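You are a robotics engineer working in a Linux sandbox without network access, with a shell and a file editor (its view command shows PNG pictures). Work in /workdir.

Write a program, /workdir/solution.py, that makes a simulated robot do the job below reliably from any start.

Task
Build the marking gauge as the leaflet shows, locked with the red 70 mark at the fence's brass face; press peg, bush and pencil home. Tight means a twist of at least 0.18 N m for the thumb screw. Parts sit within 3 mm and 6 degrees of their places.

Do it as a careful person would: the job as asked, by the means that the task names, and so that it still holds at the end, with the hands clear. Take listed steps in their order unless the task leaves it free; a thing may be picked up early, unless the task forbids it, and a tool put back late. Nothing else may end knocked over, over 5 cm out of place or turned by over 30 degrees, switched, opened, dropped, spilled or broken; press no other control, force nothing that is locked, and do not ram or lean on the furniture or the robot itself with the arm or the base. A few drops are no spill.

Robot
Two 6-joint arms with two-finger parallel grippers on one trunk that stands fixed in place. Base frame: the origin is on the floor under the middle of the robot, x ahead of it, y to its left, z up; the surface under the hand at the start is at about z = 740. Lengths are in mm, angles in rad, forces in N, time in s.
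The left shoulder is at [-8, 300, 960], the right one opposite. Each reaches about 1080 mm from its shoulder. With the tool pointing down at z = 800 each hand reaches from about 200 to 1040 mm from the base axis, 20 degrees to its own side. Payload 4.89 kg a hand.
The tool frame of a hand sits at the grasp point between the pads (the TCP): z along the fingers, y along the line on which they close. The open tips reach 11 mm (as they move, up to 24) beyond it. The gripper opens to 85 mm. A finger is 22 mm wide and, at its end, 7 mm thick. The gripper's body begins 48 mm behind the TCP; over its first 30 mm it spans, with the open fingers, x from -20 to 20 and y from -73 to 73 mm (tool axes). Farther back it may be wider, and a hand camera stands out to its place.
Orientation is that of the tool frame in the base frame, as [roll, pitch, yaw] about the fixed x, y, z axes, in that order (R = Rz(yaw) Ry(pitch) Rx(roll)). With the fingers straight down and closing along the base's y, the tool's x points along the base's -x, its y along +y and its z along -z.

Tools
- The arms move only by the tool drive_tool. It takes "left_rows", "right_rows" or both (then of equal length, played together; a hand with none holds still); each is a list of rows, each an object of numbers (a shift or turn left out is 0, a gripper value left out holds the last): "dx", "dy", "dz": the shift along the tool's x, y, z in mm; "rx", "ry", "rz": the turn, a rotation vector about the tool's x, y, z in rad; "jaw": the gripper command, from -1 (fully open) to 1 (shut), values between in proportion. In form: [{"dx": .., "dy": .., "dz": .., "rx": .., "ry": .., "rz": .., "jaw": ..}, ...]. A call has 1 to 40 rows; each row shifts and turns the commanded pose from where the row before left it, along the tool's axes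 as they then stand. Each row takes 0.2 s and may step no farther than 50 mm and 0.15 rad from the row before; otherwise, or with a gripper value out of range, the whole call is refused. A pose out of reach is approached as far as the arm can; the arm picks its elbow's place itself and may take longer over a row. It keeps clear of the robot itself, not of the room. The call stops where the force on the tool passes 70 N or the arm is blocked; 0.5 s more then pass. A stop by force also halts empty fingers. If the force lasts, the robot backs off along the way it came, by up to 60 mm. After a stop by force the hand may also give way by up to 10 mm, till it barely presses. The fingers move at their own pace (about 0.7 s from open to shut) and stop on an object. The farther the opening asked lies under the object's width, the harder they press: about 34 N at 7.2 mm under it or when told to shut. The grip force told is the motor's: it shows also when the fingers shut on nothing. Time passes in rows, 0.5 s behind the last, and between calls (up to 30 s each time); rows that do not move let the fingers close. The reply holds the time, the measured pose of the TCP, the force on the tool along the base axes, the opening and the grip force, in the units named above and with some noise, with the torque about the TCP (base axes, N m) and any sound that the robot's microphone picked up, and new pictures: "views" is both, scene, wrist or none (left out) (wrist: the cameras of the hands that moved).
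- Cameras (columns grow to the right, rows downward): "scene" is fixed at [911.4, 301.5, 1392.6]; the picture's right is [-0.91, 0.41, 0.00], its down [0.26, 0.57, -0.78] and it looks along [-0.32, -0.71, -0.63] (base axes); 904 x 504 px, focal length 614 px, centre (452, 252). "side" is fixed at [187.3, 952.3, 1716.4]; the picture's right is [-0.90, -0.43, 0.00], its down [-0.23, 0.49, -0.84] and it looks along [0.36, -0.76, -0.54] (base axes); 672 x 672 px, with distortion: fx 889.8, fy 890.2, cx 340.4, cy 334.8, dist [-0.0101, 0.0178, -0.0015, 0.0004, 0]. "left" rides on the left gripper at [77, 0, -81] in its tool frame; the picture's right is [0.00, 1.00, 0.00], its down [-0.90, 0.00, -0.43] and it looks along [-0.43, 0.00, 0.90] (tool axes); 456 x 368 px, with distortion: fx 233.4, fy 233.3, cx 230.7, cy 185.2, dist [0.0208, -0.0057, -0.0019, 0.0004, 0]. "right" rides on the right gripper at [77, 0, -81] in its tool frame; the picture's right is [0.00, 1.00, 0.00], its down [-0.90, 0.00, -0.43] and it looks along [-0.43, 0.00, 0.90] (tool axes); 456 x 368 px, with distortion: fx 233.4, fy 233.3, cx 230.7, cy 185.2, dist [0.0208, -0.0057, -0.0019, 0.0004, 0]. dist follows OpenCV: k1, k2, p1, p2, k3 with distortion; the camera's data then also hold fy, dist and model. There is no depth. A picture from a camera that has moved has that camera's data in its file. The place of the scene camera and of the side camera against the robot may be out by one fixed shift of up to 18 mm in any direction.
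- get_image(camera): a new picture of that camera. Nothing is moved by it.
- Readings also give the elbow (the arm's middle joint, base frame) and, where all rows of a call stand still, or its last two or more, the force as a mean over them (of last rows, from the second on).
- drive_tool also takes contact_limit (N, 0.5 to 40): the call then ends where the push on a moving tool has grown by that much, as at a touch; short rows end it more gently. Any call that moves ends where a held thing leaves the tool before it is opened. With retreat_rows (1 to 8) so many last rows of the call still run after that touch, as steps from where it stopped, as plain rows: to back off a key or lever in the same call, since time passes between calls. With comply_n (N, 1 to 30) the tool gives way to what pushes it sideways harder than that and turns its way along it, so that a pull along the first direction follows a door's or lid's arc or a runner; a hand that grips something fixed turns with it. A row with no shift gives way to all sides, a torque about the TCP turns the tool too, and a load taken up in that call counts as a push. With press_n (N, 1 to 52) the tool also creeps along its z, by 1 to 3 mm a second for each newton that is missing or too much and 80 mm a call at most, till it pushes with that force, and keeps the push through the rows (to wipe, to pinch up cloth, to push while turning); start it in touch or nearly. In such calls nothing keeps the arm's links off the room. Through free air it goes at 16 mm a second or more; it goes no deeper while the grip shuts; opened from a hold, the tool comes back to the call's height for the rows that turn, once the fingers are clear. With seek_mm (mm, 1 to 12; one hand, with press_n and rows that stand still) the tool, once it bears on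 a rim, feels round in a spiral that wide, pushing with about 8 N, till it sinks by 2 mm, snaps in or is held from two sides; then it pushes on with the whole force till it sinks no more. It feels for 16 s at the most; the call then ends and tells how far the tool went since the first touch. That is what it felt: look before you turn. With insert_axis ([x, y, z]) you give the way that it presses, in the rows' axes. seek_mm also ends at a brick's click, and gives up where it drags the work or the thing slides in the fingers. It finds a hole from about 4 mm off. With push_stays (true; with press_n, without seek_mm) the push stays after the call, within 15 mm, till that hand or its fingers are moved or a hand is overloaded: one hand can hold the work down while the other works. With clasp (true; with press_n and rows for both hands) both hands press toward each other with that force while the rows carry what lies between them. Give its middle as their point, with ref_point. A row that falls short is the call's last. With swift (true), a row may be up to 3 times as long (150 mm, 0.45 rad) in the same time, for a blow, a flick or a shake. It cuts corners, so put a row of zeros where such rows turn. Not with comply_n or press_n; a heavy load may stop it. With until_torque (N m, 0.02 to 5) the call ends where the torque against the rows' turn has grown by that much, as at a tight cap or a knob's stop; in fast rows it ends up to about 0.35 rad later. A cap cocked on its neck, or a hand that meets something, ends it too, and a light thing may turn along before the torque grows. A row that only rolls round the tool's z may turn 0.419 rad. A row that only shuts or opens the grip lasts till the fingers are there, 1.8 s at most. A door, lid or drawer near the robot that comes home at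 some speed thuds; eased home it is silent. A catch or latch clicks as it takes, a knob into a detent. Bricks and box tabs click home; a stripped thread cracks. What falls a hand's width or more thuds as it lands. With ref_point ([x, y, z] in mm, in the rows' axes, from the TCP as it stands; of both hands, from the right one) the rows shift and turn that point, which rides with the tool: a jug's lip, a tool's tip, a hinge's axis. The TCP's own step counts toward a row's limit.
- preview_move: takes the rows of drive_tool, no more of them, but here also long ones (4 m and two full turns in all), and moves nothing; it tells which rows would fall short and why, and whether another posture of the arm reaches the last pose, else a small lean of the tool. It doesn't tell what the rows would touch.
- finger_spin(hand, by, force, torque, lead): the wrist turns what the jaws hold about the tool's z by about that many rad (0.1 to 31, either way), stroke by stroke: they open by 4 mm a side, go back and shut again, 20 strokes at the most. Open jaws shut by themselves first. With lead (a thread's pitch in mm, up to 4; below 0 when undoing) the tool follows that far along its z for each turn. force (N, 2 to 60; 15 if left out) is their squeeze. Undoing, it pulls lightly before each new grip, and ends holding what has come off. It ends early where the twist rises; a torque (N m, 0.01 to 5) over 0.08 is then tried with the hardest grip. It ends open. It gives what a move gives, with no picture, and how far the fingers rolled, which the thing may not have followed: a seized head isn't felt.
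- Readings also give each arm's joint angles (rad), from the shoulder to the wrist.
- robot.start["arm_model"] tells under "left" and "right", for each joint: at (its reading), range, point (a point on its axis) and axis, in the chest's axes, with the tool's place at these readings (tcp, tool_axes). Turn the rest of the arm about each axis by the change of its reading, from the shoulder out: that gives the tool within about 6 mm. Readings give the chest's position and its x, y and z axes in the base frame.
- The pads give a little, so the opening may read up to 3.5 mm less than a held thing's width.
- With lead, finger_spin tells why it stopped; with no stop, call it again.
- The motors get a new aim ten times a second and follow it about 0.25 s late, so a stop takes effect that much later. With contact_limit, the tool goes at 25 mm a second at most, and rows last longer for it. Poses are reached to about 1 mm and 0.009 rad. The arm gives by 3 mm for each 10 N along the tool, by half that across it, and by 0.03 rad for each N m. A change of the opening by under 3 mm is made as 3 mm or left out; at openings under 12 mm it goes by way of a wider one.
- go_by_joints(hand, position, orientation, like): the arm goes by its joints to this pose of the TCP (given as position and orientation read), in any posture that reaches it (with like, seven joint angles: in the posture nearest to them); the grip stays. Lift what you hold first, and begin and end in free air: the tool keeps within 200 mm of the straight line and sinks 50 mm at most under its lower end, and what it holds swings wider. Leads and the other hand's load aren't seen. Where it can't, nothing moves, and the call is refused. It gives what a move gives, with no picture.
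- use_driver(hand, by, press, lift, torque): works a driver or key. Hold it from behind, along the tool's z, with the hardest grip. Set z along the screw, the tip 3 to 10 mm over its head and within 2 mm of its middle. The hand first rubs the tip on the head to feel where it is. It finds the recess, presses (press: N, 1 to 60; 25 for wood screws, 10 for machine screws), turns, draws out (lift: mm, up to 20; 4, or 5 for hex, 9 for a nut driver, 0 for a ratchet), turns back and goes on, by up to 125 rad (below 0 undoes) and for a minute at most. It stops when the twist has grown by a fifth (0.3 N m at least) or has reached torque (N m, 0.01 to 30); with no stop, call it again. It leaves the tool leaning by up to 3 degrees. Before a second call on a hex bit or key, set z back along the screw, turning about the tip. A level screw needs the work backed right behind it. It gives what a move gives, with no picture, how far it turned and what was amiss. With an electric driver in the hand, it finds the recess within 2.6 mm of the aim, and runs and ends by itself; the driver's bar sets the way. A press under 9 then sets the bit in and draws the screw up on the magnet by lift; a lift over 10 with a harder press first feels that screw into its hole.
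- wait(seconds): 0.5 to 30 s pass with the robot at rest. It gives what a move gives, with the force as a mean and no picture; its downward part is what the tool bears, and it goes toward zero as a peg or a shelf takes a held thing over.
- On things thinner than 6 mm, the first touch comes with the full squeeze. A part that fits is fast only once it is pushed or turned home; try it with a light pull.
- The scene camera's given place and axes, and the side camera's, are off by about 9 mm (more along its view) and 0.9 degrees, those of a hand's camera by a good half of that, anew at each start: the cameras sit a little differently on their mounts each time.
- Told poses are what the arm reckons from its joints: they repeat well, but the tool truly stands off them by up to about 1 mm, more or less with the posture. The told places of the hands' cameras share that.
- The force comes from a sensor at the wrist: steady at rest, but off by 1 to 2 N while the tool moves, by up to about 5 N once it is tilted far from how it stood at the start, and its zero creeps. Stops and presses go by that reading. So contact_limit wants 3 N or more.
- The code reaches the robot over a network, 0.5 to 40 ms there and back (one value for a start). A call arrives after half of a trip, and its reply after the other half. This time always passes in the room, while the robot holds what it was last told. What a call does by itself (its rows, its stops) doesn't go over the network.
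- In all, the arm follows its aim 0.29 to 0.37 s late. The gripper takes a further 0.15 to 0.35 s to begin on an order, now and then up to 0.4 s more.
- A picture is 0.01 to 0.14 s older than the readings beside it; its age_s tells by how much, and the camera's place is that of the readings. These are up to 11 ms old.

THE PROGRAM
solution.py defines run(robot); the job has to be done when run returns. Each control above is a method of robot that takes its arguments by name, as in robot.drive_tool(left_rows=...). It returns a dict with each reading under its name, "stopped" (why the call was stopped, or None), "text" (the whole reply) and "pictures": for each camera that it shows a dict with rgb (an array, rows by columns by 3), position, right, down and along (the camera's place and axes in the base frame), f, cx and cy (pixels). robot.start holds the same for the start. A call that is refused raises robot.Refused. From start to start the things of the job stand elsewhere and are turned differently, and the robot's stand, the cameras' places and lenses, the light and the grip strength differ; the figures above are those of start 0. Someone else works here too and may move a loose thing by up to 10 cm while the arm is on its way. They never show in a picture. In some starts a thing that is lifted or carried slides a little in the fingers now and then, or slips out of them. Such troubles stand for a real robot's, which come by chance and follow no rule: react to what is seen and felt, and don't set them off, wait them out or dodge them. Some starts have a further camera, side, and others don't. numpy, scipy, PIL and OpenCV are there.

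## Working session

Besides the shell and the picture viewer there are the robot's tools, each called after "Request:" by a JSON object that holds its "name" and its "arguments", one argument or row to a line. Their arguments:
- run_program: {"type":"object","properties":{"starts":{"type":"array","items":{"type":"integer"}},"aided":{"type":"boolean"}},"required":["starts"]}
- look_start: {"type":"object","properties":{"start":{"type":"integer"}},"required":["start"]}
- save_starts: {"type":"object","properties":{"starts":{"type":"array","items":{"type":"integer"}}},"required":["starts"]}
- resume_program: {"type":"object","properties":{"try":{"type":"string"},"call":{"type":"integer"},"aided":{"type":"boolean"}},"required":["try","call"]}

Start 0 reads:
clock: 0.0
left_position: [560.1, -17.5, 1086.4]
left_orientation: [-3.142, 0.0, 3.141]
left_force: [0.0, 0.0, 0.0]
left_wrist_torque: [0.0, 0.0, 0.0]
left_finger_gap: 85.1
left_finger_force: 0.0
left_joint angles: [0.517, 0.384, 0.0, 1.251, 1.637, 1.571, 0.517]
left_elbow: [194.9, 335.0, 1354.0]
right_position: [422.0, -369.9, 1048.6]
right_orientation: [-3.138, -0.002, 3.142]
right_force: [0.0, 0.0, 0.0]
right_wrist_torque: [0.0, 0.0, 0.0]
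right_finger_gap: 85.1
right_finger_force: 0.1
right_joint angles: [-0.236, -0.349, 0.0, 2.096, 1.747, 1.574, -0.236]
right_elbow: [-80.0, -378.9, 1359.1]
chest position: [0.0, -0.1, 959.9]
chest axes: [[1.0, 0.0, 0.0], [0.0, 1.0, 0.0], [0.0, 0.0, 1.0]]
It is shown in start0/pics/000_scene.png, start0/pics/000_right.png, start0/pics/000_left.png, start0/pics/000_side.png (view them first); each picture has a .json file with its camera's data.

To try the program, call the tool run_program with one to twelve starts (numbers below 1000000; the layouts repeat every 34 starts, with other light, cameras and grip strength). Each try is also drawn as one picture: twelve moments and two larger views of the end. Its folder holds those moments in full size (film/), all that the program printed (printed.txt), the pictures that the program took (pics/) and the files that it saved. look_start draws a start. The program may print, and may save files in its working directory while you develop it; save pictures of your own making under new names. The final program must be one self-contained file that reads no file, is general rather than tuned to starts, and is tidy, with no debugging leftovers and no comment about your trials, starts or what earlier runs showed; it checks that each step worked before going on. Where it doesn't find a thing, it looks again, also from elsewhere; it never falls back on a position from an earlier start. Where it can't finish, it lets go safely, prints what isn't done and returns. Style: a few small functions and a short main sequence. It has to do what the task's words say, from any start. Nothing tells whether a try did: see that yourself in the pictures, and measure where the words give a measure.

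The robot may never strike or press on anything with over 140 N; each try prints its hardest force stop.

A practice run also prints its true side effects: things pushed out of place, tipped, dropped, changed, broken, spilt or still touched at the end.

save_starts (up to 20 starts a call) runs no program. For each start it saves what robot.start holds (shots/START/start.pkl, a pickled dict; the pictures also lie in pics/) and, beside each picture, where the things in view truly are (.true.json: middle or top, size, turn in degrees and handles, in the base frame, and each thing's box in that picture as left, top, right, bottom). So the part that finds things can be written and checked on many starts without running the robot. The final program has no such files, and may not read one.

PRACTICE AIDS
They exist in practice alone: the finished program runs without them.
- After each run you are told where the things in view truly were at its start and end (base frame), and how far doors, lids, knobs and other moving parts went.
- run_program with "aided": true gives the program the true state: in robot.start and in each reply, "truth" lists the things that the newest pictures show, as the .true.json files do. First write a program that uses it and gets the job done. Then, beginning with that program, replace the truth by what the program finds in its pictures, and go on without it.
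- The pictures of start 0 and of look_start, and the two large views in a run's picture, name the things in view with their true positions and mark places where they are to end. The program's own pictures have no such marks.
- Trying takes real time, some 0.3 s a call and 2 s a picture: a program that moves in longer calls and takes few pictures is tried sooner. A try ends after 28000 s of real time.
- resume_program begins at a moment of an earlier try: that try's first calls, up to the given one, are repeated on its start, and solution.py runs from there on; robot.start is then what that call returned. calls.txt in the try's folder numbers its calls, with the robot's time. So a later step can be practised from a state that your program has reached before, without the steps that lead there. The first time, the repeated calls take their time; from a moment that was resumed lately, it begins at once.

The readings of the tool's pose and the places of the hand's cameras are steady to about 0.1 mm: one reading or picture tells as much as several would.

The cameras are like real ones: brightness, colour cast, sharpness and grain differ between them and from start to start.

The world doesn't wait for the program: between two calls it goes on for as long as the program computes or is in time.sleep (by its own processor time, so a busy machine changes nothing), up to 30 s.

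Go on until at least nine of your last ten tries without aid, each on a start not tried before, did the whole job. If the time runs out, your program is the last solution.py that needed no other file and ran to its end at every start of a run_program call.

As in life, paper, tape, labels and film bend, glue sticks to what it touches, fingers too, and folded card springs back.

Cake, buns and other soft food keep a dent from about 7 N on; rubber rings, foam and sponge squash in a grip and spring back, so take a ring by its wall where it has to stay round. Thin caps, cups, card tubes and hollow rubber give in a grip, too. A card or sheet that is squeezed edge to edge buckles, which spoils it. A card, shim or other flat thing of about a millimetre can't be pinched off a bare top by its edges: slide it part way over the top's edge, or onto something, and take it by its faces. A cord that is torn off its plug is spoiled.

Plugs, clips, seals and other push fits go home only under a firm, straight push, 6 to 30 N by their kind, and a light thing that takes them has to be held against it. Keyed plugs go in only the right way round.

```bash
cd /workdir; ls -laR . | head -60; cat start0/pics/*.json; nproc; python3 -V
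```

```text
.:
total 16
drwxr-xr-x  4 agent agent 4096 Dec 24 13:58 .
drwxr-xr-x 22 root  root  4096 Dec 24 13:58 ..
drwxr-xr-x  2 agent agent 4096 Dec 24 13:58 pics
drwxr-xr-x  3 agent agent 4096 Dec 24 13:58 start0

./pics:
total 8
drwxr-xr-x 2 agent agent 4096 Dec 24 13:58 .
drwxr-xr-x 4 agent agent 4096 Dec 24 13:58 ..

./start0:
total 12
drwxr-xr-x 3 agent agent 4096 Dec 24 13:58 .
drwxr-xr-x 4 agent agent 4096 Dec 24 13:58 ..
drwxr-xr-x 2 agent agent 4096 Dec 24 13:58 pics

./start0/pics:
total 1740
drwxr-xr-x 2 agent agent   4096 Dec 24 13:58 .
drwxr-xr-x 3 agent agent   4096 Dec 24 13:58 ..
-rw-r--r-- 1 agent agent    271 Jan  1  1970 000_left.json
-rw-r--r-- 1 agent agent 217329 Jan  1  1970 000_left.png
-rw-r--r-- 1 agent agent    274 Jan  1  1970 000_right.json
-rw-r--r-- 1 agent agent 219587 Jan  1  1970 000_right.png
-rw-r--r-- 1 agent agent    194 Jan  1  1970 000_scene.json
-rw-r--r-- 1 agent agent 733784 Jan  1  1970 000_scene.png
-rw-r--r-- 1 agent agent    274 Jan  1  1970 000_side.json
-rw-r--r-- 1 agent agent 576422 Jan  1  1970 000_side.png
{"position": [483.5, -18.0, 1168.6], "right": [-0.0015, 1.0, -0.0005], "down": [0.903, 0.0015, 0.4296], "along": [0.4296, 0.0002, -0.903], "f": 233.4, "cx": 230.7, "cy": 185.2, "fy": 233.3, "dist": [0.0208, -0.0057, -0.0019, 0.0004, 0], "model": "radial", "age_s": 0.118}{"position": [344.2, -369.5, 1130.4], "right": [-0.0013, 1.0, -0.0034], "down": [0.9038, 0.0027, 0.428], "along": [0.4281, -0.0025, -0.9038], "f": 233.4, "cx": 230.7, "cy": 185.2, "fy": 233.3, "dist": [0.0208, -0.0057, -0.0019, 0.0004, 0], "model": "radial", "age_s": 0.102}{"position": [911.4, 301.5, 1392.6], "right": [-0.913, 0.408, 0.0], "down": [0.2564, 0.5738, -0.7778], "along": [-0.3173, -0.7101, -0.6285], "f": 613.7, "cx": 452.0, "cy": 252.0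, "age_s": 0.129}{"position": [187.3, 952.3, 1716.4], "right": [-0.9031, -0.4293, 0.0], "down": [-0.2316, 0.4872, -0.842], "along": [0.3615, -0.7605, -0.5394], "f": 889.8, "cx": 340.4, "cy": 334.8, "fy": 890.2, "dist": [-0.0101, 0.0178, -0.0015, 0.0004, 0], "model": "radial", "age_s": 0.13}2
Python 3.13.15
```

View /workdir/start0/pics/000_scene.png

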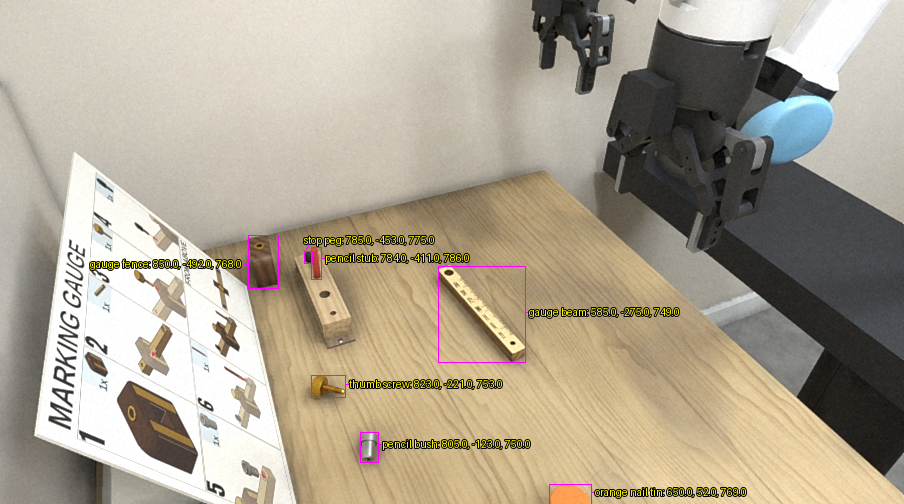

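View /workdir/start0/pics/000_right.png

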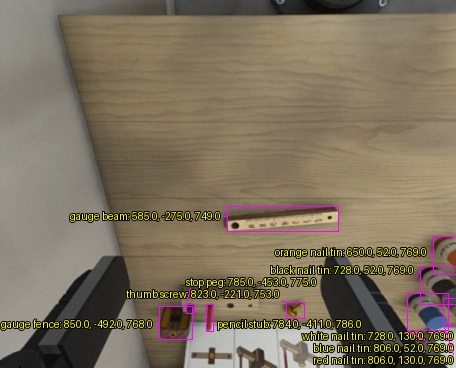

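View /workdir/start0/pics/000_left.png

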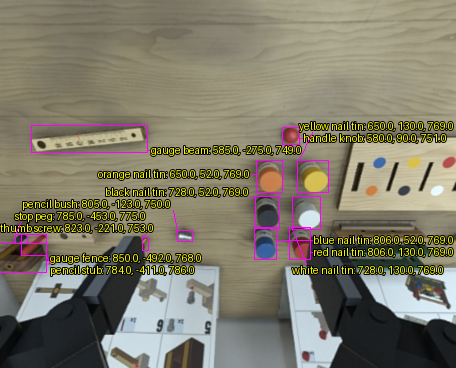

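View /workdir/start0/pics/000_side.png

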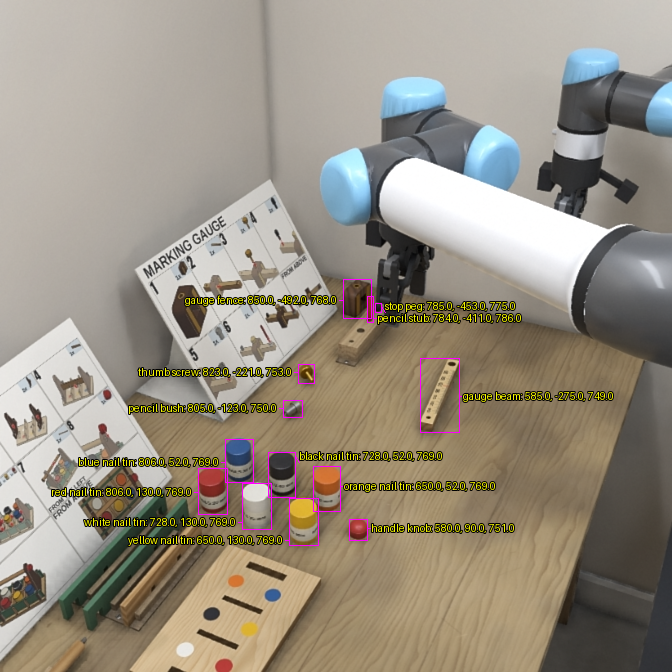

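Request:
{"name": "save_starts", "arguments": {
  "starts": [0,1,2,3,4,5,6,7,8,9,10,11,12,13,14,15,16,17,18,19]
}}

```text
shots/0: start.pkl, pics/000_scene.true.json, pics/000_right.true.json, pics/000_left.true.json, pics/000_side.true.json
shots/1: start.pkl, pics/000_scene.true.json, pics/000_right.true.json, pics/000_left.true.json, pics/000_side.true.json
shots/2: start.pkl, pics/000_scene.true.json, pics/000_right.true.json, pics/000_left.true.json, pics/000_side.true.json
shots/3: start.pkl, pics/000_scene.true.json, pics/000_right.true.json, pics/000_left.true.json, pics/000_side.true.json
shots/4: start.pkl, pics/000_scene.true.json, pics/000_right.true.json, pics/000_left.true.json, pics/000_side.true.json
shots/5: start.pkl, pics/000_scene.true.json, pics/000_right.true.json, pics/000_left.true.json, pics/000_side.true.json
shots/6: start.pkl, pics/000_scene.true.json, pics/000_right.true.json, pics/000_left.true.json, pics/000_side.true.json
shots/7: start.pkl, pics/000_scene.true.json, pics/000_right.true.json, pics/000_left.true.json, pics/000_side.true.json
shots/8: start.pkl, pics/000_scene.true.json, pics/000_right.true.json, pics/000_left.true.json, pics/000_side.true.json
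shots/9: start.pkl, pics/000_scene.true.json, pics/000_right.true.json, pics/000_left.true.json, pics/000_side.true.json
shots/10: start.pkl, pics/000_scene.true.json, pics/000_right.true.json, pics/000_left.true.json, pics/000_side.true.json
shots/11: start.pkl, pics/000_scene.true.json, pics/000_right.true.json, pics/000_left.true.json, pics/000_side.true.json
shots/12: start.pkl, pics/000_scene.true.json, pics/000_right.true.json, pics/000_left.true.json, pics/000_side.true.json
shots/13: start.pkl, pics/000_scene.true.json, pics/000_right.true.json, pics/000_left.true.json, pics/000_side.true.json
shots/14: start.pkl, pics/000_scene.true.json, pics/000_right.true.json, pics/000_left.true.json, pics/000_side.true.json
shots/15: start.pkl, pics/000_scene.true.json, pics/000_right.true.json, pics/000_left.true.json, pics/000_side.true.json
shots/16: start.pkl, pics/000_scene.true.json, pics/000_right.true.json, pics/000_left.true.json, pics/000_side.true.json
shots/17: start.pkl, pics/000_scene.true.json, pics/000_right.true.json, pics/000_left.true.json, pics/000_side.true.json
shots/18: start.pkl, pics/000_scene.true.json, pics/000_right.true.json, pics/000_left.true.json, pics/000_side.true.json
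shots/19: start.pkl, pics/000_scene.true.json, pics/000_right.true.json, pics/000_left.true.json, pics/000_side.true.json
```

Request:
{"name": "save_starts", "arguments": {
  "starts": [20,21,22,23,24,25,26,27,28,29,30,31,32,33]
}}

```text
shots/20: start.pkl, pics/000_scene.true.json, pics/000_right.true.json, pics/000_left.true.json, pics/000_side.true.json
shots/21: start.pkl, pics/000_scene.true.json, pics/000_right.true.json, pics/000_left.true.json, pics/000_side.true.json
shots/22: start.pkl, pics/000_scene.true.json, pics/000_right.true.json, pics/000_left.true.json, pics/000_side.true.json
shots/23: start.pkl, pics/000_scene.true.json, pics/000_right.true.json, pics/000_left.true.json, pics/000_side.true.json
shots/24: start.pkl, pics/000_scene.true.json, pics/000_right.true.json, pics/000_left.true.json, pics/000_side.true.json
shots/25: start.pkl, pics/000_scene.true.json, pics/000_right.true.json, pics/000_left.true.json, pics/000_side.true.json
shots/26: start.pkl, pics/000_scene.true.json, pics/000_right.true.json, pics/000_left.true.json, pics/000_side.true.json
shots/27: start.pkl, pics/000_scene.true.json, pics/000_right.true.json, pics/000_left.true.json, pics/000_side.true.json
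shots/28: start.pkl, pics/000_scene.true.json, pics/000_right.true.json, pics/000_left.true.json, pics/000_side.true.json
shots/29: start.pkl, pics/000_scene.true.json, pics/000_right.true.json, pics/000_left.true.json, pics/000_side.true.json
shots/30: start.pkl, pics/000_scene.true.json, pics/000_right.true.json, pics/000_left.true.json, pics/000_side.true.json
shots/31: start.pkl, pics/000_scene.true.json, pics/000_right.true.json, pics/000_left.true.json, pics/000_side.true.json
shots/32: start.pkl, pics/000_scene.true.json, pics/000_right.true.json, pics/000_left.true.json, pics/000_side.true.json
shots/33: start.pkl, pics/000_scene.true.json, pics/000_right.true.json, pics/000_left.true.json, pics/000_side.true.json
```

```bash
cd /workdir; ls shots/0/pics shots/1/pics; cat shots/0/pics/000_scene.true.json; echo; python3 -c "
import pickle
s=pickle.load(open('shots/0/start.pkl','rb'))
for k,v in s.items():
    if k=='pictures':
        for c,p in v.items(): print(c,{a:(b if a!='rgb' else b.shape) for a,b in p.items()})
    else: print(k,':',v)
"; pip list 2>/dev/null
```

```text
shots/0/pics:
000_left.json
000_left.png
000_left.true.json
000_right.json
000_right.png
000_right.true.json
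000_scene.json
000_scene.png
000_scene.true.json
000_side.json
000_side.png
000_side.true.json

shots/1/pics:
000_left.json
000_left.png
000_left.true.json
000_right.json
000_right.png
000_right.true.json
000_scene.json
000_scene.png
000_scene.true.json
000_side.json
000_side.png
000_side.true.json
{"time_s": 0.0, "things": [{"name": "gauge fence", "centre": [850.0, -492.0, 768.0], "size": [30.0, 66.0, 56.0], "yaw": 175.0, "tilt": 0, "foot_top_z": [740.0, 796.0], "box": [248, 235, 278, 288]}, {"name": "gauge beam", "centre": [585.0, -275.0, 749.0], "size": [200.0, 22.0, 19.0], "yaw": -84.0, "tilt": 0, "foot_top_z": [740.0, 759.0], "box": [438, 266, 525, 362]}, {"name": "thumb screw", "centre": [823.0, -221.0, 753.0], "size": [26.0, 26.0, 40.0], "yaw": 140.0, "tilt": 90, "foot_top_z": [740.0, 766.0], "box": [311, 375, 345, 397]}, {"name": "stop peg", "centre": [785.0, -453.0, 775.0], "size": [14.0, 14.0, 30.0], "yaw": -90.0, "tilt": 0, "foot_top_z": [760.0, 790.0], "box": [304, 251, 312, 263]}, {"name": "pencil bush", "centre": [805.0, -123.0, 750.0], "size": [21.0, 21.0, 29.0], "yaw": 68.0, "tilt": 80, "foot_top_z": [737.0, 762.0], "box": [360, 432, 378, 462]}, {"name": "pencil stub", "centre": [784.0, -411.0, 786.0], "size": [10.0, 10.0, 84.0], "yaw": -90.0, "tilt": 1, "foot_top_z": [744.0, 828.0], "box": [311, 247, 321, 279]}, {"name": "orange nail tin", "centre": [650.0, 52.0, 769.0], "size": [41.0, 41.0, 58.0], "yaw": -113.0, "tilt": 0, "foot_top_z": [740.0, 798.0], "box": [549, 484, 591, 504]}, {"name": "handle knob", "centre": [580.0, 90.0, 751.0], "size": [28.0, 28.0, 22.0], "yaw": -90.0, "tilt": 0, "foot_top_z": [740.0, 762.0]}, {"name": "yellow nail tin", "centre": [650.0, 130.0, 769.0], "size": [41.0, 41.0, 58.0], "yaw": -130.0, "tilt": 0, "foot_top_z": [740.0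, 798.0]}, {"name": "black nail tin", "centre": [728.0, 52.0, 769.0], "size": [41.0, 41.0, 58.0], "yaw": -79.0, "tilt": 0, "foot_top_z": [740.0, 798.0]}, {"name": "white nail tin", "centre": [728.0, 130.0, 769.0], "size": [41.0, 41.0, 58.0], "yaw": -96.0, "tilt": 0, "foot_top_z": [740.0, 798.0]}, {"name": "blue nail tin", "centre": [806.0, 52.0, 769.0], "size": [41.0, 41.0, 58.0], "yaw": -45.0, "tilt": 0, "foot_top_z": [740.0, 798.0]}, {"name": "red nail tin", "centre": [806.0, 130.0, 769.0], "size": [41.0, 41.0, 58.0], "yaw": -62.0, "tilt": 0, "foot_top_z": [740.0, 798.0]}]}
stopped : None
text : clock: 0.0
left_position: [560.1, -17.5, 1086.4]
left_orientation: [-3.142, 0.0, 3.141]
left_force: [0.0, 0.0, 0.0]
left_wrist_torque: [0.0, 0.0, 0.0]
left_finger_gap: 85.1
left_finger_force: 0.0
left_joint angles: [0.517, 0.384, 0.0, 1.251, 1.637, 1.571, 0.517]
left_elbow: [194.9, 335.0, 1354.0]
right_position: [422.0, -369.9, 1048.6]
right_orientation: [-3.138, -0.002, 3.142]
right_force: [0.0, 0.0, 0.0]
right_wrist_torque: [0.0, 0.0, 0.0]
right_finger_gap: 85.1
right_finger_force: 0.1
right_joint angles: [-0.236, -0.349, 0.0, 2.096, 1.747, 1.574, -0.236]
right_elbow: [-80.0, -378.9, 1359.1]
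chest position: [0.0, -0.1, 959.9]
chest axes: [[1.0, 0.0, 0.0], [0.0, 1.0, 0.0], [0.0, 0.0, 1.0]]
clock : 0.0
left_position : [560.1, -17.5, 1086.4]
left_orientation : [-3.142, 0.0, 3.141]
left_force : [0.0, 0.0, 0.0]
left_wrist_torque : [0.0, 0.0, 0.0]
left_finger_gap : 85.1
left_finger_force : 0.0
left_joint angles : [0.517, 0.384, 0.0, 1.251, 1.637, 1.571, 0.517]
left_elbow : [194.9, 335.0, 1354.0]
right_position : [422.0, -369.9, 1048.6]
right_orientation : [-3.138, -0.002, 3.142]
right_force : [0.0, 0.0, 0.0]
right_wrist_torque : [0.0, 0.0, 0.0]
right_finger_gap : 85.1
right_finger_force : 0.1
right_joint angles : [-0.236, -0.349, 0.0, 2.096, 1.747, 1.574, -0.236]
right_elbow : [-80.0, -378.9, 1359.1]
chest position : [0.0, -0.1, 959.9]
chest axes : [[1.0, 0.0, 0.0], [0.0, 1.0, 0.0], [0.0, 0.0, 1.0]]
scene {'position': array([ 911.4,  301.5, 1392.6]), 'right': array([-0.913,  0.408,  0.   ]), 'down': array([ 0.2564,  0.5738, -0.7778]), 'along': array([-0.3173, -0.7101, -0.6285]), 'f': 613.7, 'cx': 452.0, 'cy': 252.0, 'age_s': 0.129, 'rgb': (504, 904, 3)}
right {'position': array([ 344.2, -369.5, 1130.4]), 'right': array([-0.0013,  1.    , -0.0034]), 'down': array([0.9038, 0.0027, 0.428 ]), 'along': array([ 0.4281, -0.0025, -0.9038]), 'f': 233.4, 'cx': 230.7, 'cy': 185.2, 'fy': 233.3, 'dist': array([ 0.0208, -0.0057, -0.0019,  0.0004,  0.    ]), 'model': 'radial', 'age_s': 0.102, 'rgb': (368, 456, 3)}
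left {'position': array([ 483.5,  -18. , 1168.6]), 'right': array([-1.5e-03,  1.0e+00, -5.0e-04]), 'down': array([0.903 , 0.0015, 0.4296]), 'along': array([ 4.296e-01,  2.000e-04, -9.030e-01]), 'f': 233.4, 'cx': 230.7, 'cy': 185.2, 'fy': 233.3, 'dist': array([ 0.0208, -0.0057, -0.0019,  0.0004,  0.    ]), 'model': 'radial', 'age_s': 0.118, 'rgb': (368, 456, 3)}
side {'position': array([ 187.3,  952.3, 1716.4]), 'right': array([-0.9031, -0.4293,  0.    ]), 'down': array([-0.2316,  0.4872, -0.842 ]), 'along': array([ 0.3615, -0.7605, -0.5394]), 'f': 889.8, 'cx': 340.4, 'cy': 334.8, 'fy': 890.2, 'dist': array([-0.0101,  0.0178, -0.0015,  0.0004,  0.    ]), 'model': 'radial', 'age_s': 0.13, 'rgb': (672, 672, 3)}
arm_model : {'left': {'at': [0.51592, 0.3845, 0.0, 1.25175, 1.63694, 1.57097, 0.51644], 'range': [[-2.96706, 2.96706], [-1.65806, 1.95477], [0.0, 0.0], [0.03491, 2.86234], [-1.15192, 4.76475], [-2.96706, 2.96706], [-3.05433, 3.05433]], 'point': [[60.0, 420.0, 0.0], [-8.1, 300.0, 0.0], [-8.1, 300.0, 0.0], [195.2, 335.3, 394.0], [535.5, 142.3, 368.3], [472.8, 31.8, 368.3], [559.9, -17.5, 268.4]], 'axis': [[0.0, 0.0, -1.0], [0.4933, 0.8699, 0.0], [0.0, 0.0, 0.0], [0.4933, 0.8699, 0.0], [-0.4933, -0.8699, 0.0], [0.8699, -0.4933, 0.0007], [-0.0006, 0.0002, 1.0]], 'slides': [False, False, False, False, False, False, False], 'tcp': [560.0, -17.5, 126.4], 'tool_axes': [[-1.0, -0.0006, -0.0006], [-0.0006, 1.0, -0.0002], [0.0006, -0.0002, -1.0]]}, 'right': {'at': [-0.2351, -0.34959, 0.0, 2.09631, 1.74673, 1.57429, -0.23544], 'range': [[-2.96706, 2.96706], [-1.65806, 1.95477], [0.0, 0.0], [0.03491, 2.86234], [-1.15192, 4.76475], [-2.96706, 2.96706], [-3.05433, 3.05433]], 'point': [[60.0, -420.0, 0.0], [92.1, -285.8, 0.0], [92.1, -285.8, 0.0], [-79.9, -379.3, 399.3], [295.4, -469.2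, 330.7], [325.0, -345.7, 330.7], [422.2, -369.3, 230.7]], 'axis': [[0.0, 0.0, 1.0], [0.2329, 0.9725, 0.0], [0.0, 0.0, 0.0], [0.2329, 0.9725, 0.0], [-0.2329, -0.9725, 0.0], [-0.9725, 0.2329, 0.0001], [-0.0009, -0.0034, -1.0]], 'slides': [False, False, False, False, False, False, False], 'tcp': [422.0, -369.8, 88.6], 'tool_axes': [[-1.0, -0.0004, 0.0009], [-0.0004, 1.0, -0.0034], [-0.0009, -0.0034, -1.0]]}}
```

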